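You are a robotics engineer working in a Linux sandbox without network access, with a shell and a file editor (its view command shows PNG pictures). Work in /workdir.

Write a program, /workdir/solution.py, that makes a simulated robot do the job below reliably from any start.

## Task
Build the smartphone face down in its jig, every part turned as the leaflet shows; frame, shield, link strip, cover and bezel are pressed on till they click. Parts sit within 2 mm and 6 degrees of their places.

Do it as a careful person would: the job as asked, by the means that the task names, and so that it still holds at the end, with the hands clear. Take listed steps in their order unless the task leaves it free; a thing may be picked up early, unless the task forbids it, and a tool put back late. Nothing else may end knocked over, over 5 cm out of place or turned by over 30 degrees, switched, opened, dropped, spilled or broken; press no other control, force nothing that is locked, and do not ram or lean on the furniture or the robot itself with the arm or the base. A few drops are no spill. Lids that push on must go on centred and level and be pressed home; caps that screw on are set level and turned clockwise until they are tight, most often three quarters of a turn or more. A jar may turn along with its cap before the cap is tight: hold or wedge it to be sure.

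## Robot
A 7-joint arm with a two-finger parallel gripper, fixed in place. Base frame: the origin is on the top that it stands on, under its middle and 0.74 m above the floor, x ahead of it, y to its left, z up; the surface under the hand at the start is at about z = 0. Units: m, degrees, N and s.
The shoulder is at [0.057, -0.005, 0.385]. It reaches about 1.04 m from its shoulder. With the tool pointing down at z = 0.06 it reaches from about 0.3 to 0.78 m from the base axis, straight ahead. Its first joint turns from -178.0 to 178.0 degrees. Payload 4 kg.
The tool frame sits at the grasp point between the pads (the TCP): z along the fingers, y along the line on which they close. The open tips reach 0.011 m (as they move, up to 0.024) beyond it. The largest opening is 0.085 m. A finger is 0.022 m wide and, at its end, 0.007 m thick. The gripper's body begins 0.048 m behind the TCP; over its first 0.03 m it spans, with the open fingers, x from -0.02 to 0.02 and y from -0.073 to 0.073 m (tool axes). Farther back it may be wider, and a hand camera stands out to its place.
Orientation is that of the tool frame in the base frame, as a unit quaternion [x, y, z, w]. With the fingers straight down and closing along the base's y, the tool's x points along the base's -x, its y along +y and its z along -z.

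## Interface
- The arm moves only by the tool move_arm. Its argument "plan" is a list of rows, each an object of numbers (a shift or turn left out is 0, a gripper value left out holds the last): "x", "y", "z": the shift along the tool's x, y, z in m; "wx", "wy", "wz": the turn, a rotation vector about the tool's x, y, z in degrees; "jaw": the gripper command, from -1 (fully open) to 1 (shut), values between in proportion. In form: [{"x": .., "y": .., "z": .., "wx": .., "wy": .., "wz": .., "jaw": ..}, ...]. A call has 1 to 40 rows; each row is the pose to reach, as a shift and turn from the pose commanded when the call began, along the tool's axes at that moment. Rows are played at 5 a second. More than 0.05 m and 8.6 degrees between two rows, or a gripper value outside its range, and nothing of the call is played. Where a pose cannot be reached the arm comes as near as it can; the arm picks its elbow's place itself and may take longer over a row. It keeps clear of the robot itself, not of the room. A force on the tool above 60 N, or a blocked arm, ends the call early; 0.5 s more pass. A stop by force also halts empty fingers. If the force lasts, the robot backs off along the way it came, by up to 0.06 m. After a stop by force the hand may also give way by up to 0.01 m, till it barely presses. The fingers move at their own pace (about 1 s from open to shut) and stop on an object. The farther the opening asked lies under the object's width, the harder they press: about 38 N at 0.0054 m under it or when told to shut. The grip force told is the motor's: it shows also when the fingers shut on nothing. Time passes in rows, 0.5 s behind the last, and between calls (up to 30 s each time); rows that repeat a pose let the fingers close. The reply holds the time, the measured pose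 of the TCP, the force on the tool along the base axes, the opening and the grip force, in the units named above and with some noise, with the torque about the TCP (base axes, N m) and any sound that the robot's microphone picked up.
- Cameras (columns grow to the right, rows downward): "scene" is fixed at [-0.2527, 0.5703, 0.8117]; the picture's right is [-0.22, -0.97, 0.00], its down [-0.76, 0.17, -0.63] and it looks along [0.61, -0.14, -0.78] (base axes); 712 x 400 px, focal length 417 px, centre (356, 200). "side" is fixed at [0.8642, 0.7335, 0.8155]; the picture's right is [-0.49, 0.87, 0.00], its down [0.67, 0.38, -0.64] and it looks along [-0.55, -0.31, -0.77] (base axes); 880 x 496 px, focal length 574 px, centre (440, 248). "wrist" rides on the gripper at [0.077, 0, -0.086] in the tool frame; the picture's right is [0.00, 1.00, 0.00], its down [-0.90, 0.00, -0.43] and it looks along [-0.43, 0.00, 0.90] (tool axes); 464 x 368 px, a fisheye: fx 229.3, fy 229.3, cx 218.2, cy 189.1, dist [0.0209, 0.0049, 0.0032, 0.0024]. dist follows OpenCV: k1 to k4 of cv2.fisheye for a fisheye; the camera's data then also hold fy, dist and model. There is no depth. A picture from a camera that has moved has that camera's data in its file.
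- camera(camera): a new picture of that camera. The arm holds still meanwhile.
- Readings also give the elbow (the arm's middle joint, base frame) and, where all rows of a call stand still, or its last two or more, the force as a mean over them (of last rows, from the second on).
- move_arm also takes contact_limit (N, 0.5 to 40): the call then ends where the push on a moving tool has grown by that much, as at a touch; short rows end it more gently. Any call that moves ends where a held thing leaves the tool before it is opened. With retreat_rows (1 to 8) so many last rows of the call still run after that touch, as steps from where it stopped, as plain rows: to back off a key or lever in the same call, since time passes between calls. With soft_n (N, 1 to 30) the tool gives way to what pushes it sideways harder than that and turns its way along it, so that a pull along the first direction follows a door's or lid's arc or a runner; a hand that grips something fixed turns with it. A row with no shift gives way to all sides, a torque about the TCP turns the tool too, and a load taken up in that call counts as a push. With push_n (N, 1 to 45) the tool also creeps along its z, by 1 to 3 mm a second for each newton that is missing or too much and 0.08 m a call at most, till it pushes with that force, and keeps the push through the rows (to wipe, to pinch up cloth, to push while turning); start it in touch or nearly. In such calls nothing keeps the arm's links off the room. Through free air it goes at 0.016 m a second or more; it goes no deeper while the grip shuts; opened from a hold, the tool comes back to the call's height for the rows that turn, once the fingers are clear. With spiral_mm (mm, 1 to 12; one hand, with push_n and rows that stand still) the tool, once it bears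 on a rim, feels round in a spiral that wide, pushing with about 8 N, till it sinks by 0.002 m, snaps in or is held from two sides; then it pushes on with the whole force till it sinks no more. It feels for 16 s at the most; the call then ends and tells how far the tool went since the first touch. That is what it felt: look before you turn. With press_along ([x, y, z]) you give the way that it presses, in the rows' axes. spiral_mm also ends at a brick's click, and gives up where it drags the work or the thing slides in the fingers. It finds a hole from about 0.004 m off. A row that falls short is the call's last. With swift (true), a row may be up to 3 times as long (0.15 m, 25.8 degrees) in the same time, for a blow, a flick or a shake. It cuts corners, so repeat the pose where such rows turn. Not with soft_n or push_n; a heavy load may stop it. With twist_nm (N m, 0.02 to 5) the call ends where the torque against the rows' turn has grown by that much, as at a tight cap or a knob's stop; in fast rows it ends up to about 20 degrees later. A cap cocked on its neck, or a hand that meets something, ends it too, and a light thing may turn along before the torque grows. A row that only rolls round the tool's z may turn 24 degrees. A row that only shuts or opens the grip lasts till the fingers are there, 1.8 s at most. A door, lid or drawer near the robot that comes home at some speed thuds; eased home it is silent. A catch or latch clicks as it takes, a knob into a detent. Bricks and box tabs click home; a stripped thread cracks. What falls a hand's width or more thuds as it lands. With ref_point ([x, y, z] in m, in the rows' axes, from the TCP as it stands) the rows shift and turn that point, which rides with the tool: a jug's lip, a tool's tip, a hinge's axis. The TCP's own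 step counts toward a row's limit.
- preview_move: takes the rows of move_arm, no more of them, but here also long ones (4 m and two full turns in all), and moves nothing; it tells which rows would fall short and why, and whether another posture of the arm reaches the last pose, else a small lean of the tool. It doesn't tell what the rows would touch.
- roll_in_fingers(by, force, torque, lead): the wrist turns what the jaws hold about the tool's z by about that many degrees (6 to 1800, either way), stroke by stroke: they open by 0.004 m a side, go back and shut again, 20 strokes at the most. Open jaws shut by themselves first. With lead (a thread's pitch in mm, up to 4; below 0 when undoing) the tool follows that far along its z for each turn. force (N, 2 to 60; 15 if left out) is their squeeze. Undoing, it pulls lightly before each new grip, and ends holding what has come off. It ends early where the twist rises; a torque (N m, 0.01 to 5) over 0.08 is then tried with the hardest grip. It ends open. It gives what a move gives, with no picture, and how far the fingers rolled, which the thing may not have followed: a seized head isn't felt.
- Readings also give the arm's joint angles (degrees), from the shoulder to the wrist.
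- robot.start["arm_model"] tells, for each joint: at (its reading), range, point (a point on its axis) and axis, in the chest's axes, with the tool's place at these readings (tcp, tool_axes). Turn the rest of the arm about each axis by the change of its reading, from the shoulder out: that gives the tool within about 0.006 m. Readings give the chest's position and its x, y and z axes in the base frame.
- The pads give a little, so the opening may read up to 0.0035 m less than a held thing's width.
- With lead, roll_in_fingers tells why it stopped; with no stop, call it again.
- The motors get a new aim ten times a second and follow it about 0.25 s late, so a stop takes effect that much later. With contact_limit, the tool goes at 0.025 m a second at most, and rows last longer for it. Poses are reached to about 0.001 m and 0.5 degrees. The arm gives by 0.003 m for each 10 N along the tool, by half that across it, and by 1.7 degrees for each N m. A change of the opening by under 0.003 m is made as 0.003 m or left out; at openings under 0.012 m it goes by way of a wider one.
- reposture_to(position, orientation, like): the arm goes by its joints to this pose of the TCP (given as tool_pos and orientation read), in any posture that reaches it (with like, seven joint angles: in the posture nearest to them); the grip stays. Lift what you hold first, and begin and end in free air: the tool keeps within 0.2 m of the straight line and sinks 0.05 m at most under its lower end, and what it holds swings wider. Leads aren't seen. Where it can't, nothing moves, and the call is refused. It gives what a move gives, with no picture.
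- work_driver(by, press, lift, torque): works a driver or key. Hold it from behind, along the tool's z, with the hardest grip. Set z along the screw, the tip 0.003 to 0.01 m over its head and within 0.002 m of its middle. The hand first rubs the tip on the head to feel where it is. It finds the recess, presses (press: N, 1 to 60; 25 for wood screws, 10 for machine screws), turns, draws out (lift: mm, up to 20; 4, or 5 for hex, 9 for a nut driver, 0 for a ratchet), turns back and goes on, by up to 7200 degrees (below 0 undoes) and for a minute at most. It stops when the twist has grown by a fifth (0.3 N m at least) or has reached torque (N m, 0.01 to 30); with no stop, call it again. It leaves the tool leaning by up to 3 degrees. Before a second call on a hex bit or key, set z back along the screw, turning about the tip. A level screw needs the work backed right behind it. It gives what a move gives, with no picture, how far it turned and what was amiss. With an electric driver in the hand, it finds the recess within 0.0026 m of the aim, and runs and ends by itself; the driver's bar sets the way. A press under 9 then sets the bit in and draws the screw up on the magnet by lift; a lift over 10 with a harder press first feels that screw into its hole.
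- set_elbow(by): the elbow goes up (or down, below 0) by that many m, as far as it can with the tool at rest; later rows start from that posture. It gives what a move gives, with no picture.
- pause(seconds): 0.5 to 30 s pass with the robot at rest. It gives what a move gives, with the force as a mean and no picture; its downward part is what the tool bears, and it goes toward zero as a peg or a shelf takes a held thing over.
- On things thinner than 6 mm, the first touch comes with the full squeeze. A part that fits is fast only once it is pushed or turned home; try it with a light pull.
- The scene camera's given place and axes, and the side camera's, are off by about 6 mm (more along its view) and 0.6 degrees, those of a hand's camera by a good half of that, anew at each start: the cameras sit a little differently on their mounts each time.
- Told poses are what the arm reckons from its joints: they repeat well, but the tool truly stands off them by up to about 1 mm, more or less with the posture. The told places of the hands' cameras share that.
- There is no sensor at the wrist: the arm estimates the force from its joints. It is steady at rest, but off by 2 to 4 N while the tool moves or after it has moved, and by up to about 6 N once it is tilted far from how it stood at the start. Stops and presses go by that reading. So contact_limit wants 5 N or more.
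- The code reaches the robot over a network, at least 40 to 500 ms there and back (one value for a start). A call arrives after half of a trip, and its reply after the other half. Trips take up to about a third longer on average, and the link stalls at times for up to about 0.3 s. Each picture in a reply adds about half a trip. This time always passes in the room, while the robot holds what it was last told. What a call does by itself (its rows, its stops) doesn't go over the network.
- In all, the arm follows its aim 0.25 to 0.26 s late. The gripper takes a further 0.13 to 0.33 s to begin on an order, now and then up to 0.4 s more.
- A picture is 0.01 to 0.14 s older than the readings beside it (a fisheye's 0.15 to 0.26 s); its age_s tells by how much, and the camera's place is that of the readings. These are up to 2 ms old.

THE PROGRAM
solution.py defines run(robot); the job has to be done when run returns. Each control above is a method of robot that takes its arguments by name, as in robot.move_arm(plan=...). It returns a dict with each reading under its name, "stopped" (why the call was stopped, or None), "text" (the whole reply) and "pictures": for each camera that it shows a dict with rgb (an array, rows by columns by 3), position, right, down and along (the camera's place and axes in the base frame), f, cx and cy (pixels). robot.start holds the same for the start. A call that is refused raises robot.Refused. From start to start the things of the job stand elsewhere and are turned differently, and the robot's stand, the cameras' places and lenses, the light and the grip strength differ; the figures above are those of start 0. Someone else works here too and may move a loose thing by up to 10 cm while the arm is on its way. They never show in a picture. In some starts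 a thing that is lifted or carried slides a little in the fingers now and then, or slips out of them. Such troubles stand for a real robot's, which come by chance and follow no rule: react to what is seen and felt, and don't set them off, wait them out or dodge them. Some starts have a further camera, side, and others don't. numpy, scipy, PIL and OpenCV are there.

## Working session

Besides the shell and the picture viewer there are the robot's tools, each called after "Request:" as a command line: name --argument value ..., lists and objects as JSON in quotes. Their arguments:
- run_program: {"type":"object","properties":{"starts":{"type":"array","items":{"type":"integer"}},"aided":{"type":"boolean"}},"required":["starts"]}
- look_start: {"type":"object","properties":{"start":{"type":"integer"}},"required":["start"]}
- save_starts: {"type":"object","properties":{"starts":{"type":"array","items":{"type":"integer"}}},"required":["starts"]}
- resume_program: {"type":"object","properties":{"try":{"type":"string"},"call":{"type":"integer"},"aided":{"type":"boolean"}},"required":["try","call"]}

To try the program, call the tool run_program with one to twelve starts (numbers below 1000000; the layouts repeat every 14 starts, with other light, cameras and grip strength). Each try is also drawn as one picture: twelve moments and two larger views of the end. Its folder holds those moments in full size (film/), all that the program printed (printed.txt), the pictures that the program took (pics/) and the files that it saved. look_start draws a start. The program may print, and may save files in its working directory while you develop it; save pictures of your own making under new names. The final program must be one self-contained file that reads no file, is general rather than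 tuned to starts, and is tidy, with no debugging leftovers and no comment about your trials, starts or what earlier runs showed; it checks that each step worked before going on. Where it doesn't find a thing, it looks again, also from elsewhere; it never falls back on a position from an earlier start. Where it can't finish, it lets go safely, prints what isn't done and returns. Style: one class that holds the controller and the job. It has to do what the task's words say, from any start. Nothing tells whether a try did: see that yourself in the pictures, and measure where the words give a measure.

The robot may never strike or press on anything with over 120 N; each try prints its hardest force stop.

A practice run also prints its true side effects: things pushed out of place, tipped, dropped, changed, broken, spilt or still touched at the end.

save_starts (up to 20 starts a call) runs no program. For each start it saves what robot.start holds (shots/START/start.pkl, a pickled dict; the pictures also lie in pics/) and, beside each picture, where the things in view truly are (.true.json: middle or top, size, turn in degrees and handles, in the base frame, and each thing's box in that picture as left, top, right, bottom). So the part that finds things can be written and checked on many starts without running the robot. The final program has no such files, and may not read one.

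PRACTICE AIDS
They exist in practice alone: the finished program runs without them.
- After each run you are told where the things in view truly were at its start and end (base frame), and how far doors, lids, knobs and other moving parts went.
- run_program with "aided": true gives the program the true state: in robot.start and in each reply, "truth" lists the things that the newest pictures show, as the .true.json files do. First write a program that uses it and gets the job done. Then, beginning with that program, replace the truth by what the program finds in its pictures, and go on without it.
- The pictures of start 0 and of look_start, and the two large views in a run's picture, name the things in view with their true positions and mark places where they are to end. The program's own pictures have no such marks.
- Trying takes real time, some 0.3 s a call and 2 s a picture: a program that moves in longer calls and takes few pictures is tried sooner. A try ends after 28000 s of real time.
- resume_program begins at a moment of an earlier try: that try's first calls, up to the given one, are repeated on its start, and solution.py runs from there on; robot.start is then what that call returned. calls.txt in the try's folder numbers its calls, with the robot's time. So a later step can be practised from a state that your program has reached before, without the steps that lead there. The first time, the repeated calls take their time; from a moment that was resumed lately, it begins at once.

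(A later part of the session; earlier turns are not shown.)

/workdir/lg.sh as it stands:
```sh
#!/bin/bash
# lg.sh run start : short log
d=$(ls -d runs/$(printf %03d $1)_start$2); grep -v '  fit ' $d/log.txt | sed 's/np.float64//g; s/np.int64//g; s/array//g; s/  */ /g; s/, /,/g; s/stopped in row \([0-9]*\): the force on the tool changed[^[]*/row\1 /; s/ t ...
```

Request:
run_program --starts '[15,16,17,18,19,21,24,25,27,28,22,104]'

```text
start 15: the program ran to its end; ended at 1180 s after 918 calls; force stops 1, the hardest at 60 N; side effects: none; picture: runs/035_start15/film.png
truly, at the start (base frame, m): display panel middle [0.569, 0.312, 0.013], turned 28.0 degrees; black loudspeaker middle [0.21, 0.325, 0.014], turned -180.0 degrees; blue charging board middle [0.156, 0.325, 0.013], turned -180.0 degrees; vibration motor middle [0.16, 0.387, 0.014], turned -180.0 degrees; green main board middle [0.205, 0.263, 0.014], turned -180.0 degrees; white earpiece middle [0.308, 0.387, 0.014], turned -180.0 degrees; gold camera middle [0.258, 0.387, 0.014], turned -180.0 degrees; silver camera middle [0.21, 0.387, 0.015], turned -180.0 degrees; flat phone battery middle [0.116, 0.445, 0.01], turned -111.0 degrees; phone frame middle [0.754, 0.4, 0.016], turned -25.0 degrees; copper shield middle [0.132, 0.263, 0.012], turned -180.0 degrees; orange link strip middle [0.092, 0.353, 0.012], turned -180.0 degrees; teal phone cover middle [0.779, 0.384, 0.009], turned -177.0 degrees; camera bezel middle [0.28, 0.339, 0.013], turned -180.0 degrees; blue parts tray middle [0.2, 0.325, 0.007], turned -180.0 degrees; phone jig middle [0.44, 0.305, 0.013], turned 180.0 degrees
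truly, at the end (base frame, m): display panel middle [0.44, 0.305, 0.022], turned 180.0 degrees; black loudspeaker middle [0.459, 0.356, 0.028], turned 180.0 degrees; blue charging board middle [0.439, 0.356, 0.028], turned -180.0 degrees; vibration motor middle [0.42, 0.356, 0.028], turned -180.0 degrees; green main board middle [0.44, 0.275, 0.029], turned 180.0 degrees; white earpiece middle [0.456, 0.253, 0.028], turned 180.0 degrees; gold camera middle [0.437, 0.253, 0.029], turned -180.0 degrees; silver camera middle [0.421, 0.253, 0.029], turned -180.0 degrees; flat phone battery middle [0.44, 0.318, 0.028], turned -180.0 degrees; phone frame middle [0.44, 0.305, 0.025], turned -180.0 degrees; copper shield middle [0.455, 0.275, 0.032], turned 179.0 degrees; orange link strip middle [0.439, 0.318, 0.031], turned -180.0 degrees; teal phone cover middle [0.44, 0.305, 0.031], turned -180.0 degrees; camera bezel middle [0.429, 0.253, 0.037], turned -180.0 degrees; phone jig middle [0.44, 0.305, 0.013], turned -180.0 degrees; smartphone leaflet middle [0.493, 0.029, 0.133], turned 177.0 degrees
the fingers missed the battery; trying again
the battery slipped out of the fingers; trying again
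the fingers missed the battery; trying again
the battery slipped out of the fingers; trying again
looking for the battery
the fingers missed the shield; trying again
the phone is built

start 16: the program ran to its end; ended at 1532 s after 1053 calls; force stops 0; side effects: none; picture: runs/035_start16/film.png
truly, at the start (base frame, m): display panel middle [0.704, -0.203, 0.013], turned 104.0 degrees; black loudspeaker middle [0.408, 0.052, 0.014], turned 140.0 degrees; blue charging board middle [0.366, 0.086, 0.013], turned 140.0 degrees; vibration motor middle [0.408, 0.131, 0.014], turned 140.0 degrees; green main board middle [0.364, 0.007, 0.014], turned 140.0 degrees; white earpiece middle [0.523, 0.037, 0.014], turned 140.0 degrees; gold camera middle [0.484, 0.069, 0.014], turned 140.0 degrees; silver camera middle [0.447, 0.1, 0.015], turned 140.0 degrees; flat phone battery middle [0.438, 0.217, 0.002], turned -156.0 degrees; phone frame middle [0.823, -0.282, 0.015], turned 149.0 degrees; copper shield middle [0.427, -0.025, 0.012], turned -165.0 degrees; orange link strip middle [0.334, 0.148, 0.012], turned 140.0 degrees; teal phone cover middle [0.856, -0.34, 0.009], turned 149.0 degrees; camera bezel middle [0.47, 0.018, 0.013], turned 140.0 degrees; phone jig middle [0.562, -0.131, 0.013], turned 135.0 degrees; smartphone leaflet middle [0.333, -0.254, 0.133], turned 133.0 degrees
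truly, at the end (base frame, m): display panel middle [0.562, -0.13, 0.022], turned 135.0 degrees; black loudspeaker middle [0.612, -0.108, 0.028], turned 135.0 degrees; blue charging board middle [0.598, -0.094, 0.028], turned 135.0 degrees; vibration motor middle [0.585, -0.08, 0.028], turned 135.0 degrees; green main board middle [0.542, -0.151, 0.029], turned 135.0 degrees; white earpiece middle [0.537, -0.178, 0.028], turned 134.0 degrees; gold camera middle [0.523, -0.164, 0.029], turned 134.0 degrees; silver camera middle [0.512, -0.153, 0.029], turned 135.0 degrees; flat phone battery middle [0.572, -0.12, 0.028], turned 135.0 degrees; phone frame middle [0.562, -0.13, 0.025], turned 135.0 degrees; copper shield middle [0.553, -0.162, 0.032], turned 135.0 degrees; orange link strip middle [0.571, -0.12, 0.032], turned 134.0 degrees; teal phone cover middle [0.562, -0.13, 0.031], turned 135.0 degrees; camera bezel middle [0.518, -0.16, 0.037], turned 134.0 degrees; phone jig middle [0.562, -0.131, 0.013], turned 135.0 degrees; smartphone leaflet middle [0.333, -0.254, 0.133], turned 133.0 degrees
the display slipped out of the fingers; trying again
the display slipped out of the fingers; trying again
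the fingers missed the shield; trying again
the phone is built

start 17: the program ran to its end; ended at 1902 s after 1108 calls; force stops 1, the hardest at 60 N; side effects: none; picture: runs/035_start17/film.png
truly, at the start (base frame, m): display panel middle [0.679, -0.176, 0.013], turned -79.0 degrees; black loudspeaker middle [0.343, 0.046, 0.014], turned 135.0 degrees; blue charging board middle [0.305, 0.084, 0.013], turned 135.0 degrees; vibration motor middle [0.351, 0.125, 0.014], turned 135.0 degrees; green main board middle [0.296, 0.006, 0.014], turned 135.0 degrees; white earpiece middle [0.456, 0.021, 0.014], turned 135.0 degrees; gold camera middle [0.421, 0.056, 0.014], turned 135.0 degrees; silver camera middle [0.387, 0.09, 0.015], turned 135.0 degrees; flat phone battery middle [0.558, 0.059, 0.002], turned 177.0 degrees; phone frame middle [0.762, -0.3, 0.016], turned 130.0 degrees; copper shield middle [0.345, -0.033, 0.01], turned -148.0 degrees; orange link strip middle [0.279, 0.149, 0.012], turned 135.0 degrees; teal phone cover middle [0.775, -0.336, 0.009], turned 148.0 degrees; camera bezel middle [0.402, 0.006, 0.013], turned 135.0 degrees; phone jig middle [0.491, -0.131, 0.013], turned 135.0 degrees; smartphone leaflet middle [0.264, -0.288, 0.133], turned 126.0 degrees
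truly, at the end (base frame, m): display panel middle [0.492, -0.131, 0.022], turned 135.0 degrees; black loudspeaker middle [0.542, -0.107, 0.028], turned 135.0 degrees; blue charging board middle [0.528, -0.094, 0.028], turned 136.0 degrees; vibration motor middle [0.515, -0.081, 0.028], turned 135.0 degrees; green main board middle [0.471, -0.151, 0.029], turned 135.0 degrees; white earpiece middle [0.467, -0.179, 0.028], turned 135.0 degrees; gold camera middle [0.453, -0.165, 0.029], turned 137.0 degrees; silver camera middle [0.442, -0.154, 0.029], turned 135.0 degrees; flat phone battery middle [0.502, -0.121, 0.028], turned 135.0 degrees; phone frame middle [0.492, -0.131, 0.025], turned 135.0 degrees; copper shield middle [0.482, -0.162, 0.032], turned 134.0 degrees; orange link strip middle [0.501, -0.12, 0.032], turned 135.0 degrees; teal phone cover middle [0.492, -0.131, 0.031], turned 135.0 degrees; camera bezel middle [0.448, -0.16, 0.037], turned 135.0 degrees; phone jig middle [0.491, -0.131, 0.013], turned 135.0 degrees; blue parts tray middle [0.697, -0.287, 0.006], turned 148.0 degrees
the fingers missed the link strip; trying again
the main board slipped out of the fingers; trying again
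looking for the charging board
the phone is built

start 18: the program ran to its end; ended at 1335 s after 909 calls; force stops 1, the hardest at 60 N; side effects: none; picture: runs/035_start18/film.png
truly, at the start (base frame, m): display panel middle [0.765, -0.184, 0.009], turned -54.0 degrees; black loudspeaker middle [0.414, 0.046, 0.014], turned 135.0 degrees; blue charging board middle [0.375, 0.084, 0.013], turned 135.0 degrees; vibration motor middle [0.422, 0.125, 0.014], turned 135.0 degrees; green main board middle [0.366, 0.006, 0.014], turned 135.0 degrees; white earpiece middle [0.527, 0.021, 0.014], turned 135.0 degrees; gold camera middle [0.491, 0.056, 0.014], turned 135.0 degrees; silver camera middle [0.457, 0.09, 0.015], turned 135.0 degrees; flat phone battery middle [0.579, 0.072, 0.008], turned -175.0 degrees; phone frame middle [0.726, -0.366, 0.013], turned 101.0 degrees; copper shield middle [0.315, 0.057, 0.012], turned 135.0 degrees; orange link strip middle [0.35, 0.149, 0.012], turned 135.0 degrees; teal phone cover middle [0.809, -0.419, 0.009], turned 134.0 degrees; camera bezel middle [0.473, 0.007, 0.013], turned 135.0 degrees; smartphone leaflet middle [0.332, -0.275, 0.133], turned 143.0 degrees; phone jig middle [0.562, -0.131, 0.013], turned 135.0 degrees
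truly, at the end (base frame, m): display panel middle [0.563, -0.131, 0.022], turned 135.0 degrees; black loudspeaker middle [0.612, -0.107, 0.028], turned 135.0 degrees; blue charging board middle [0.598, -0.094, 0.028], turned 135.0 degrees; vibration motor middle [0.585, -0.08, 0.028], turned 135.0 degrees; green main board middle [0.542, -0.151, 0.029], turned 135.0 degrees; white earpiece middle [0.537, -0.179, 0.028], turned 134.0 degrees; gold camera middle [0.524, -0.165, 0.029], turned 134.0 degrees; silver camera middle [0.513, -0.154, 0.029], turned 135.0 degrees; flat phone battery middle [0.572, -0.121, 0.028], turned 135.0 degrees; phone frame middle [0.563, -0.131, 0.025], turned 135.0 degrees; copper shield middle [0.553, -0.162, 0.032], turned 135.0 degrees; orange link strip middle [0.572, -0.121, 0.031], turned 135.0 degrees; teal phone cover middle [0.563, -0.131, 0.031], turned 135.0 degrees; camera bezel middle [0.518, -0.16, 0.037], turned 135.0 degrees; phone jig middle [0.562, -0.131, 0.013], turned 135.0 degrees; smartphone leaflet middle [0.332, -0.275, 0.133], turned 143.0 degrees
the charging board slipped out of the fingers; trying again
the phone is built

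start 19: the program ran to its end; ended at 1623 s after 1134 calls; force stops 1, the hardest at 60 N; side effects: none; picture: runs/035_start19/film.png
truly, at the start (base frame, m): display panel middle [0.869, -0.302, 0.015], turned -179.0 degrees; black loudspeaker middle [0.412, 0.051, 0.014], turned 137.0 degrees; blue charging board middle [0.372, 0.088, 0.013], turned 137.0 degrees; vibration motor middle [0.417, 0.131, 0.014], turned 137.0 degrees; green main board middle [0.366, 0.009, 0.014], turned 137.0 degrees; white earpiece middle [0.526, 0.03, 0.014], turned 137.0 degrees; gold camera middle [0.489, 0.064, 0.014], turned 137.0 degrees; silver camera middle [0.454, 0.097, 0.015], turned 137.0 degrees; flat phone battery middle [0.395, 0.232, 0.01], turned -79.0 degrees; phone frame middle [0.728, -0.204, 0.013], turned -57.0 degrees; copper shield middle [0.312, 0.059, 0.012], turned 137.0 degrees; orange link strip middle [0.344, 0.152, 0.012], turned 137.0 degrees; teal phone cover middle [0.853, -0.3, 0.009], turned 156.0 degrees; camera bezel middle [0.473, 0.014, 0.013], turned 137.0 degrees; blue parts tray middle [0.405, 0.058, 0.007], turned 137.0 degrees; phone jig middle [0.562, -0.131, 0.013], turned 135.0 degrees
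truly, at the end (base frame, m): display panel middle [0.563, -0.131, 0.022], turned 135.0 degrees; vibration motor middle [0.585, -0.08, 0.028], turned 135.0 degrees; green main board middle [0.542, -0.151, 0.029], turned 135.0 degrees; white earpiece middle [0.537, -0.178, 0.028], turned 135.0 degrees; gold camera middle [0.524, -0.165, 0.029], turned 135.0 degrees; silver camera middle [0.513, -0.154, 0.029], turned 135.0 degrees; flat phone battery middle [0.573, -0.121, 0.028], turned 135.0 degrees; phone frame middle [0.563, -0.131, 0.025], turned 135.0 degrees; copper shield middle [0.553, -0.162, 0.032], turned 134.0 degrees; orange link strip middle [0.572, -0.12, 0.031], turned 134.0 degrees; teal phone cover middle [0.563, -0.131, 0.031], turned 135.0 degrees; camera bezel middle [0.519, -0.16, 0.037], turned 135.0 degrees; phone jig middle [0.562, -0.131, 0.013], turned 135.0 degrees; smartphone leaflet middle [0.356, -0.304, 0.133], turned 147.0 degrees; blue parts tray middle [0.765, -0.259, 0.006], turned 155.0 degrees; blue parts tray middle [0.405, 0.057, 0.007], turned 137.0 degrees
the fingers missed the gold camera; trying again
the fingers missed the battery; trying again
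looking for the charging board
the phone is built

start 21: the program ran to its end; ended at 1536 s after 1295 calls; force stops 1, the hardest at 60 N; side effects: none; picture: runs/035_start21/film.png
truly, at the start (base frame, m): display panel middle [0.582, 0.227, 0.013], turned 97.0 degrees; black loudspeaker middle [0.16, 0.325, 0.014], turned 180.0 degrees; blue charging board middle [0.106, 0.325, 0.013], turned 180.0 degrees; vibration motor middle [0.11, 0.387, 0.014], turned 180.0 degrees; green main board middle [0.155, 0.263, 0.014], turned 180.0 degrees; white earpiece middle [0.258, 0.387, 0.014], turned 180.0 degrees; gold camera middle [0.208, 0.387, 0.014], turned 180.0 degrees; silver camera middle [0.16, 0.387, 0.015], turned 180.0 degrees; flat phone battery middle [-0.017, 0.316, 0.01], turned 154.0 degrees; phone frame middle [0.669, 0.373, 0.014], turned -56.0 degrees; copper shield middle [0.082, 0.263, 0.012], turned 180.0 degrees; orange link strip middle [0.042, 0.353, 0.012], turned 180.0 degrees; teal phone cover middle [0.762, 0.343, 0.009], turned -172.0 degrees; camera bezel middle [0.23, 0.339, 0.013], turned 180.0 degrees; smartphone leaflet middle [0.423, 0.016, 0.133], turned 174.0 degrees; phone jig middle [0.39, 0.305, 0.013], turned 180.0 degrees
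truly, at the end (base frame, m): display panel middle [0.39, 0.305, 0.022], turned -180.0 degrees; black loudspeaker middle [0.409, 0.357, 0.028], turned -180.0 degrees; blue charging board middle [0.389, 0.357, 0.028], turned 180.0 degrees; vibration motor middle [0.37, 0.357, 0.028], turned -180.0 degrees; green main board middle [0.391, 0.276, 0.029], turned -180.0 degrees; white earpiece middle [0.406, 0.253, 0.028], turned 180.0 degrees; gold camera middle [0.387, 0.253, 0.029], turned 180.0 degrees; silver camera middle [0.372, 0.253, 0.029], turned 180.0 degrees; flat phone battery middle [0.391, 0.319, 0.028], turned -180.0 degrees; phone frame middle [0.39, 0.305, 0.025], turned -180.0 degrees; copper shield middle [0.406, 0.276, 0.032], turned -178.0 degrees; orange link strip middle [0.39, 0.319, 0.031], turned 179.0 degrees; teal phone cover middle [0.39, 0.305, 0.031], turned -180.0 degrees; camera bezel middle [0.38, 0.253, 0.037], turned 180.0 degrees; phone jig middle [0.39, 0.305, 0.013], turned -180.0 degrees; smartphone leaflet middle [0.423, 0.016, 0.133], turned 174.0 degrees
the display slipped out of the fingers; trying again
the display slipped out of the fingers; trying again
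the fingers missed the charging board; trying again
the charging board slipped out of the fingers; trying again
the fingers missed the charging board; trying again
the fingers missed the battery; trying again
looking for the charging board
the phone is built

start 24: the program ran to its end; ended at 2318 s after 1332 calls; force stops 1, the hardest at 60 N; side effects: none; picture: runs/035_start24/film.png
truly, at the start (base frame, m): display panel middle [0.639, -0.136, 0.013], turned 143.0 degrees; black loudspeaker middle [0.344, 0.13, 0.014], turned 134.0 degrees; blue charging board middle [0.306, 0.169, 0.013], turned 134.0 degrees; vibration motor middle [0.354, 0.209, 0.014], turned 134.0 degrees; green main board middle [0.295, 0.091, 0.014], turned 134.0 degrees; white earpiece middle [0.456, 0.102, 0.014], turned 134.0 degrees; gold camera middle [0.422, 0.138, 0.014], turned 134.0 degrees; silver camera middle [0.388, 0.173, 0.015], turned 134.0 degrees; flat phone battery middle [0.431, 0.043, 0.011], turned 23.0 degrees; phone frame middle [0.736, -0.198, 0.015], turned -114.0 degrees; copper shield middle [0.245, 0.143, 0.012], turned 134.0 degrees; orange link strip middle [0.282, 0.234, 0.012], turned 134.0 degrees; teal phone cover middle [0.787, -0.246, 0.009], turned 143.0 degrees; camera bezel middle [0.402, 0.089, 0.013], turned 134.0 degrees; blue parts tray middle [0.337, 0.137, 0.007], turned 134.0 degrees; phone jig middle [0.491, -0.06, 0.013], turned 135.0 degrees
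truly, at the end (base frame, m): display panel middle [0.491, -0.06, 0.022], turned 135.0 degrees; black loudspeaker middle [0.541, -0.037, 0.028], turned 134.0 degrees; blue charging board middle [0.527, -0.023, 0.028], turned 135.0 degrees; vibration motor middle [0.514, -0.01, 0.028], turned 135.0 degrees; green main board middle [0.471, -0.081, 0.029], turned 134.0 degrees; white earpiece middle [0.465, -0.108, 0.028], turned 135.0 degrees; gold camera middle [0.452, -0.094, 0.029], turned 135.0 degrees; silver camera middle [0.441, -0.083, 0.029], turned 135.0 degrees; flat phone battery middle [0.501, -0.051, 0.028], turned 135.0 degrees; phone frame middle [0.491, -0.06, 0.025], turned 135.0 degrees; copper shield middle [0.482, -0.092, 0.032], turned 133.0 degrees; orange link strip middle [0.5, -0.05, 0.032], turned 134.0 degrees; teal phone cover middle [0.491, -0.06, 0.031], turned 135.0 degrees; camera bezel middle [0.447, -0.089, 0.037], turned 134.0 degrees; phone jig middle [0.491, -0.06, 0.013], turned 135.0 degrees; smartphone leaflet middle [0.293, -0.248, 0.133], turned 125.0 degrees
the display slipped out of the fingers; trying again
the fingers missed the display; trying again
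the fingers missed the display; trying again
the fingers missed the display; trying again
the display slipped out of the fingers; trying again
the display slipped out of the fingers; trying again
the display slipped out of the fingers; trying again
the display slipped out of the fingers; trying again
the display slipped out of the fingers; trying again
the fingers missed the display; trying again
the fingers missed the display; trying again
the display slipped out of the fingers; trying again
the display slipped out of the fingers; trying again
the display is out of reach; trying again
the display slipped out of the fingers; trying again
the display slipped out of the fingers; trying again
the frame slipped out of the fingers; trying again
the fingers missed the link strip; trying again
looking for the charging board
the phone is built

start 25: the program ran to its end; ended at 1445 s after 998 calls; force stops 1, the hardest at 60 N; side effects: none; picture: runs/035_start25/film.png
truly, at the start (base frame, m): display panel middle [0.556, -0.193, 0.013], turned -11.0 degrees; black loudspeaker middle [0.336, 0.136, 0.014], turned 131.0 degrees; blue charging board middle [0.301, 0.177, 0.013], turned 131.0 degrees; vibration motor middle [0.35, 0.215, 0.014], turned 131.0 degrees; green main board middle [0.286, 0.1, 0.014], turned 131.0 degrees; white earpiece middle [0.447, 0.103, 0.014], turned 131.0 degrees; gold camera middle [0.414, 0.141, 0.014], turned 131.0 degrees; silver camera middle [0.383, 0.177, 0.015], turned 131.0 degrees; flat phone battery middle [0.596, -0.094, 0.013], turned 124.0 degrees; phone frame middle [0.723, -0.199, 0.015], turned -45.0 degrees; copper shield middle [0.392, 0.123, 0.009], turned 34.0 degrees; orange link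 strip middle [0.28, 0.244, 0.012], turned 131.0 degrees; teal phone cover middle [0.782, -0.229, 0.009], turned 148.0 degrees; camera bezel middle [0.4, 0.1, 0.013], turned 128.0 degrees; phone jig middle [0.491, -0.06, 0.013], turned 135.0 degrees; blue parts tray middle [0.704, -0.181, 0.006], turned 148.0 degrees
truly, at the end (base frame, m): display panel middle [0.492, -0.06, 0.022], turned 135.0 degrees; black loudspeaker middle [0.542, -0.037, 0.028], turned 135.0 degrees; blue charging board middle [0.528, -0.023, 0.028], turned 135.0 degrees; vibration motor middle [0.514, -0.01, 0.028], turned 135.0 degrees; green main board middle [0.471, -0.081, 0.029], turned 135.0 degrees; white earpiece middle [0.466, -0.108, 0.028], turned 135.0 degrees; gold camera middle [0.453, -0.095, 0.029], turned 135.0 degrees; silver camera middle [0.442, -0.083, 0.029], turned 135.0 degrees; flat phone battery middle [0.502, -0.05, 0.028], turned 135.0 degrees; phone frame middle [0.492, -0.06, 0.025], turned 135.0 degrees; copper shield middle [0.482, -0.092, 0.032], turned -47.0 degrees; orange link strip middle [0.501, -0.05, 0.032], turned 135.0 degrees; teal phone cover middle [0.492, -0.06, 0.031], turned 135.0 degrees; camera bezel middle [0.448, -0.09, 0.037], turned 135.0 degrees; phone jig middle [0.491, -0.06, 0.013], turned 135.0 degrees; smartphone leaflet middle [0.315, -0.253, 0.133], turned 132.0 degrees
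the fingers missed the charging board; trying again
looking for the gold camera
looking for the shield
the fingers missed the shield; trying again
looking for the charging board
solution.py:1628: UserWarning: Gimbal lock detected. Setting third angle to zero since it is not possible to uniquely determine all angles.
  views = self.locate(name)
looking for the bezel
the phone is built

start 27: the program ran to its end; ended at 1441 s after 1015 calls; force stops 1, the hardest at 60 N; side effects: none; picture: runs/035_start27/film.png
truly, at the start (base frame, m): display panel middle [0.603, 0.403, 0.012], turned 17.0 degrees; black loudspeaker middle [0.193, 0.33, 0.014], turned -180.0 degrees; blue charging board middle [0.139, 0.33, 0.013], turned -180.0 degrees; vibration motor middle [0.143, 0.392, 0.014], turned -180.0 degrees; green main board middle [0.188, 0.268, 0.014], turned -180.0 degrees; white earpiece middle [0.291, 0.392, 0.014], turned -180.0 degrees; gold camera middle [0.241, 0.392, 0.014], turned -180.0 degrees; silver camera middle [0.193, 0.392, 0.015], turned -180.0 degrees; flat phone battery middle [-0.026, 0.356, 0.002], turned 132.0 degrees; phone frame middle [0.749, 0.286, 0.015], turned 155.0 degrees; copper shield middle [0.123, 0.282, 0.01], turned -52.0 degrees; orange link strip middle [0.075, 0.357, 0.012], turned -180.0 degrees; teal phone cover middle [0.799, 0.321, 0.009], turned -174.0 degrees; camera bezel middle [0.263, 0.344, 0.013], turned -180.0 degrees; smartphone leaflet middle [0.469, 0.026, 0.133], turned -174.0 degrees; phone jig middle [0.44, 0.305, 0.013], turned 180.0 degrees
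truly, at the end (base frame, m): display panel middle [0.44, 0.305, 0.022], turned 180.0 degrees; black loudspeaker middle [0.459, 0.356, 0.028], turned -180.0 degrees; blue charging board middle [0.439, 0.356, 0.028], turned -180.0 degrees; vibration motor middle [0.42, 0.356, 0.028], turned 180.0 degrees; green main board middle [0.44, 0.275, 0.029], turned 180.0 degrees; white earpiece middle [0.456, 0.253, 0.028], turned 180.0 degrees; gold camera middle [0.437, 0.253, 0.029], turned 180.0 degrees; silver camera middle [0.421, 0.252, 0.029], turned 180.0 degrees; flat phone battery middle [0.44, 0.318, 0.028], turned 180.0 degrees; phone frame middle [0.44, 0.305, 0.025], turned 180.0 degrees; copper shield middle [0.455, 0.275, 0.032], turned 0.0 degrees; orange link strip middle [0.439, 0.318, 0.032], turned 180.0 degrees; teal phone cover middle [0.44, 0.305, 0.031], turned 180.0 degrees; camera bezel middle [0.43, 0.253, 0.037], turned 180.0 degrees; phone jig middle [0.44, 0.305, 0.013], turned 180.0 degrees; smartphone leaflet middle [0.469, 0.026, 0.133], turned -174.0 degrees
the display slipped out of the fingers; trying again
the fingers missed the battery; trying again
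looking for the battery
the battery slipped out of the fingers; trying again
the cover slipped out of the fingers; trying again
the phone is built

start 28: the program ran to its end; ended at 1315 s after 998 calls; force stops 1, the hardest at 60 N; side effects: none; picture: runs/035_start28/film.png
truly, at the start (base frame, m): display panel middle [0.196, 0.511, 0.007], turned -97.0 degrees; black loudspeaker middle [0.11, 0.375, 0.014], turned 180.0 degrees; blue charging board middle [0.056, 0.375, 0.013], turned 180.0 degrees; vibration motor middle [0.06, 0.437, 0.014], turned 180.0 degrees; green main board middle [0.105, 0.313, 0.014], turned 180.0 degrees; white earpiece middle [0.208, 0.437, 0.014], turned 180.0 degrees; gold camera middle [0.158, 0.437, 0.014], turned 180.0 degrees; silver camera middle [0.11, 0.437, 0.015], turned 180.0 degrees; flat phone battery middle [0.395, 0.505, 0.002], turned -87.0 degrees; phone frame middle [0.586, 0.417, 0.014], turned 108.0 degrees; copper shield middle [0.032, 0.313, 0.012], turned 180.0 degrees; orange link strip middle [-0.008, 0.403, 0.012], turned 180.0 degrees; teal phone cover middle [0.668, 0.354, 0.009], turned -176.0 degrees; camera bezel middle [0.18, 0.389, 0.013], turned 180.0 degrees; blue parts tray middle [0.1, 0.375, 0.007], turned 180.0 degrees
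truly, at the end (base frame, m): display panel middle [0.34, 0.355, 0.022], turned 180.0 degrees; black loudspeaker middle [0.359, 0.406, 0.028], turned -180.0 degrees; blue charging board middle [0.339, 0.406, 0.028], turned -180.0 degrees; vibration motor middle [0.32, 0.406, 0.028], turned -180.0 degrees; green main board middle [0.34, 0.325, 0.029], turned -180.0 degrees; white earpiece middle [0.356, 0.303, 0.028], turned 180.0 degrees; gold camera middle [0.337, 0.303, 0.029], turned 180.0 degrees; silver camera middle [0.321, 0.302, 0.029], turned -180.0 degrees; flat phone battery middle [0.34, 0.368, 0.028], turned 180.0 degrees; phone frame middle [0.34, 0.355, 0.025], turned -180.0 degrees; copper shield middle [0.355, 0.325, 0.032], turned 180.0 degrees; orange link strip middle [0.339, 0.368, 0.032], turned -180.0 degrees; teal phone cover middle [0.34, 0.355, 0.031], turned -180.0 degrees; camera bezel middle [0.33, 0.303, 0.037], turned 180.0 degrees; phone jig middle [0.34, 0.355, 0.013], turned -180.0 degrees; smartphone leaflet middle [0.384, 0.065, 0.133], turned -166.0 degrees
looking for the charging board
solution.py:1628: UserWarning: Gimbal lock detected. Setting third angle to zero since it is not possible to uniquely determine all angles.
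  views = self.locate(name)
the phone is built

start 22: the program ran to its end; ended at 2167 s after 1436 calls; force stops 1, the hardest at 60 N; side effects: none; picture: runs/035_start22/film.png
truly, at the start (base frame, m): display panel middle [0.681, 0.004, 0.011], turned -42.0 degrees; black loudspeaker middle [0.343, 0.188, 0.014], turned 135.0 degrees; blue charging board middle [0.305, 0.226, 0.013], turned 135.0 degrees; vibration motor middle [0.351, 0.267, 0.014], turned 135.0 degrees; green main board middle [0.296, 0.147, 0.014], turned 135.0 degrees; white earpiece middle [0.456, 0.162, 0.014], turned 135.0 degrees; gold camera middle [0.421, 0.197, 0.014], turned 135.0 degrees; silver camera middle [0.387, 0.231, 0.015], turned 135.0 degrees; flat phone battery middle [0.512, -0.136, 0.009], turned 44.0 degrees; phone frame middle [0.764, -0.132, 0.015], turned -40.0 degrees; copper shield middle [0.345, 0.113, 0.009], turned 38.0 degrees; orange link strip middle [0.279, 0.291, 0.012], turned 135.0 degrees; teal phone cover middle [0.762, -0.197, 0.009], turned 140.0 degrees; camera bezel middle [0.402, 0.148, 0.013], turned 135.0 degrees; phone jig middle [0.491, 0.011, 0.013], turned 135.0 degrees; blue parts tray middle [0.692, -0.138, 0.006], turned 140.0 degrees
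truly, at the end (base frame, m): display panel middle [0.491, 0.011, 0.022], turned 135.0 degrees; black loudspeaker middle [0.541, 0.034, 0.028], turned 134.0 degrees; blue charging board middle [0.527, 0.048, 0.028], turned 135.0 degrees; vibration motor middle [0.514, 0.061, 0.028], turned 135.0 degrees; green main board middle [0.47, -0.01, 0.029], turned 135.0 degrees; white earpiece middle [0.465, -0.037, 0.028], turned 135.0 degrees; gold camera middle [0.452, -0.024, 0.029], turned 135.0 degrees; silver camera middle [0.441, -0.012, 0.029], turned 135.0 degrees; flat phone battery middle [0.501, 0.02, 0.028], turned 135.0 degrees; phone frame middle [0.491, 0.011, 0.025], turned 135.0 degrees; copper shield middle [0.481, -0.021, 0.032], turned -48.0 degrees; orange link strip middle [0.5, 0.021, 0.031], turned 134.0 degrees; teal phone cover middle [0.491, 0.011, 0.031], turned 135.0 degrees; camera bezel middle [0.447, -0.018, 0.037], turned 135.0 degrees; phone jig middle [0.491, 0.011, 0.013], turned 135.0 degrees; smartphone leaflet middle [0.311, -0.219, 0.133], turned 123.0 degrees
the charging board has shifted in the fingers; trying again
the battery has shifted in the fingers; trying again
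looking for the charging board
looking for the charging board
looking for the charging board
the phone is built

start 104: the program ran to its end; ended at 879 s after 781 calls; force stops 0; side effects: none; picture: runs/035_start104/film.png
truly, at the start (base frame, m): display panel middle [0.451, 0.46, 0.008], turned 61.0 degrees; black loudspeaker middle [0.151, 0.326, 0.014], turned 178.0 degrees; blue charging board middle [0.097, 0.327, 0.013], turned 178.0 degrees; vibration motor middle [0.103, 0.389, 0.014], turned 178.0 degrees; green main board middle [0.144, 0.264, 0.014], turned 178.0 degrees; white earpiece middle [0.251, 0.385, 0.014], turned 178.0 degrees; gold camera middle [0.201, 0.386, 0.014], turned 178.0 degrees; silver camera middle [0.153, 0.388, 0.015], turned 178.0 degrees; flat phone battery middle [0.347, 0.451, 0.002], turned 58.0 degrees; phone frame middle [0.599, 0.303, 0.013], turned 90.0 degrees; copper shield middle [0.203, 0.269, 0.009], turned 140.0 degrees; orange link strip middle [0.034, 0.357, 0.012], turned 178.0 degrees; teal phone cover middle [0.726, 0.336, 0.009], turned -178.0 degrees; camera bezel middle [0.221, 0.337, 0.013], turned 178.0 degrees; blue parts tray middle [0.141, 0.326, 0.007], turned 178.0 degrees
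truly, at the end (base frame, m): display panel middle [0.353, 0.336, 0.023], turned -92.0 degrees; black loudspeaker middle [0.151, 0.326, 0.014], turned 178.0 degrees; blue charging board middle [0.097, 0.327, 0.013], turned 178.0 degrees; vibration motor middle [0.103, 0.389, 0.014], turned 178.0 degrees; green main board middle [0.144, 0.264, 0.014], turned 178.0 degrees; white earpiece middle [0.251, 0.385, 0.014], turned 178.0 degrees; gold camera middle [0.201, 0.386, 0.014], turned 178.0 degrees; silver camera middle [0.153, 0.388, 0.015], turned 178.0 degrees; flat phone battery middle [0.343, 0.446, 0.002], turned 57.0 degrees; phone frame middle [0.599, 0.303, 0.013], turned 90.0 degrees; copper shield middle [0.203, 0.269, 0.009], turned 140.0 degrees; orange link strip middle [0.034, 0.357, 0.012], turned 178.0 degrees; teal phone cover middle [0.726, 0.336, 0.009], turned -178.0 degrees; camera bezel middle [0.221, 0.337, 0.013], turned 178.0 degrees; blue parts tray middle [0.634, 0.332, 0.006], turned -178.0 degrees; phone jig middle [0.39, 0.305, 0.013], turned 180.0 degrees
the fingers missed the shield; trying again
looking for the shield
the fingers missed the shield; trying again
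the display slipped out of the fingers; trying again
the display slipped out of the fingers; trying again
the display slipped out of the fingers; trying again
looking for the display
the display is nowhere to be seen; not done: display, frame, motor, charging board, loudspeaker, silver camera, gold camera, earpiece, battery, main board, shield, link strip, cover, bezel
```

```bash
cd /workdir; W=200 ./lg.sh 35 104 | grep -v refused | cut -c1-190 | head -120
```

```text
[31] ! move_arm row19 ["stopped in row 19: the force on the tool changed by as much as was asked; the commanded pose now lies on the row's line,as far along as the tool got"]
[84] ===== display cpu 26
[92] RATING display 0.79 [451.44,458.81,6.01] [61.0,0.1,-6.1] 
[98] hollow [0. 0.01 0. 0.01 0. 0.01 0.01 0.01]
[104] hollow [0.01 0. 0.01 0. 0.01 0. 0.01 0. ]
[104] RATING shield 0.47 [457.49,441.16,12.02] [-123.5,-9.0,-14.2] 
[116] carry shield 6.2 hardness 4.2 shove None
[116] PLAN shield [457.49,441.16,12.02] [-123.5,-9.0,-14.2] hold [1.27,-4.42,25.29] [88.9,-20.0,3.2] cost 6.2458 width 0.0185 bite 0.0013
[121] last look [0.71,-0.15,-0.0] [2.1,0.0,-0.0] 0.6246421563637037
[124] at grip [-0.51,-0.37,-0.35] [-0.2,0.1,-0.2]
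[127] closed [-0.55,-0.43,-0.14] [-0.2,0.1,-0.2] 0.0148 0.0 [-1.72 0.34 0.64]
[128] TROUBLE the fingers missed the shield
[136] RATING display 0.77 [451.91,458.88,6.04] [61.1,0.0,-6.3] 
[142] hollow [0.01 0. 0.01 0. 0.01 0. 0.01 0. ]
[142] RATING shield 0.32 [458.21,439.42,8.15] [-123.6,-10.6,-15.8] 
[154] hollow [0.01 0. 0. 0. 0.01 0. 0. 0.01]
[154] RATING shield 0.67 [491.63,435.35,13.3] [-118.0,-0.1,14.1] 
[170] carry shield 11.1 hardness 9.0 shove 3.2
[171] SLIDE shield [-14.5 3.8 0. ] 0 [491.03,435.67,40.05] [-118.0,0.0,0.0]
[176] slid [-0.16,0.96,-1.2] [0.0,-0.1,0.1] [0.3 0. 2.5]
[185] RATING display 0.74 [437.58,462.39,5.21] [60.9,-0.1,-5.3] 
[191] hollow [0. 0. 0. 0. 0.01 0. 0. 0. ]
[191] RATING shield 0.7 [477.09,440.65,15.66] [-119.1,-0.0,0.0] 
[194] carry shield 1.6 hardness 0 shove None
[194] PLAN shield [477.09,440.65,15.66] [-119.1,-0.0,0.0] hold [0.0,0.0,22.01] [90.0,0.0,0.0] cost 1.6007 width 0.0185 bite 0.0027
[199] last look [-1.24,-0.83,-0.0] [-0.3,-0.0,-0.0] 0.6571428571428571
[201] at grip [-0.15,-0.19,0.07] [0.1,0.0,-0.1]
[204] closed [-0.17,-0.64,-0.23] [0.1,-0.1,-0.0] 0.0125 0.0 [-1.7 -0.4 0.03]
[205] TROUBLE the fingers missed the shield
[213] RATING display 0.85 [438.61,464.37,5.57] [61.5,0.3,-5.5] 
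[219] hollow [0. 0.01 0. 0. 0.01 0. 0. 0. ]
[219] RATING shield 0.64 [478.26,442.81,14.81] [-118.7,-1.2,4.6] 
[343] carry shield 9.9 hardness 7.2 shove 2.2
[344] SLIDE shield [-14.6 3.5 0. ] 0 [478.28,442.79,40.55] [-28.7,0.0,0.0]
[349] slid [0.72,-0.13,0.1] [-0.2,-0.1,-0.0] [-1.2 0. -0.8]
[358] RATING display 0.94 [434.34,465.08,-0.4] [60.6,0.0,-0.0] 
[364] hollow [0. 0.01 0. 0.01 0. 0.01 0. 0.01]
[370] hollow [0. 0.01 0. 0.01 0. 0.01 0. 0.01]
[370] RATING shield 0.55 [440.01,446.16,1.04] [60.6,-0.0,0.0] 
[377] RATING display 0.77 [433.81,465.34,-0.27] [60.6,-0.0,-0.0] 
[377] carry display 5.2 hardness 0 shove None
[377] PLAN display [433.81,465.34,-0.27] [60.6,-0.0,-0.0] hold [0.0,0.0,19.15] [90.0,0.0,0.0] cost 5.1954 width 0.0600 bite 0.0004
[382] last look [-0.07,0.03,-0.0] [-0.0,-0.0,-0.0] 0.87488023463907
[384] at grip [0.09,0.06,0.38] [0.2,-0.1,-0.0]
[385] closed [0.01,0.11,-0.82] [-0.2,-0.1,0.1] 0.06 8.2 [-0.86 0.66 2.21]
[386] SLIP move_arm stopped in row 3: the held thing left the tool; the commanded pose is now the measured one [433.2,464.6,26.2] [150.8,-0.1,0.0] 0.0484 0.0
[386] TROUBLE the display slipped out of the fingers
[394] RATING display 0.81 [432.82,463.31,-0.34] [61.1,0.0,-0.0] 
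[394] carry display 9.4 hardness 8.5 shove 9.6
[394] PLAN display [432.82,463.31,-0.34] [61.1,0.0,-0.0] hold [0.0,0.0,19.23] [-90.0,0.0,0.0] cost 9.4266 width 0.0600 bite 0.0003
[399] last look [0.37,0.02,-0.0] [-0.0,0.0,-0.0] 0.9368155867317269
[401] at grip [0.34,0.22,-0.11] [0.1,0.1,0.0]
[404] closed [-0.47,0.21,-1.01] [0.1,-0.0,0.1] 0.0597 8.1 [-0.61 1.33 0.76]
[405] SLIP move_arm stopped in row 3: the held thing left the tool; the commanded pose is now the measured one [432.8,463.1,26.8] [-29.1,-0.0,-0.1] 0.0563 0.0
[405] TROUBLE the display slipped out of the fingers
[413] RATING display 0.83 [431.19,461.42,-0.36] [60.9,0.0,-0.0] 
[413] carry display 11.6 hardness 10.3 shove 11.3
[413] PLAN display [431.19,461.42,-0.36] [60.9,0.0,-0.0] hold [0.0,16.39,19.98] [-90.0,60.0,-0.0] cost 11.6210 width 0.0600 bite 0.0008
[421] at grip [-0.3,-0.33,-0.09] [0.1,0.0,-0.2]
[422] closed [-0.13,-0.24,-0.39] [0.0,0.0,-0.1] 0.06 8.5 [-0.45 2.24 0.56]
[426] SLIP reposture_to the held thing left the tool; the commanded pose is now the measured one [336.3,353.5,87.4] [-146.1,-46.2,-2.8] 0.0568 0.1
[426] TROUBLE the display slipped out of the fingers
[433] RATING display 0.02 [356.14,357.23,17.27] [83.2,12.7,-10.5] 
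[465] RATING display 0.1 [598.03,300.55,9.59] [-89.1,-2.9,4.6] 
[578] RATING display 0.08 [597.88,301.35,12.56] [-89.4,-8.5,-1.0] 
[636] RATING display 0.1 [601.91,303.04,10.53] [-88.7,-2.5,-2.0] 
[636] TROUBLE None
```

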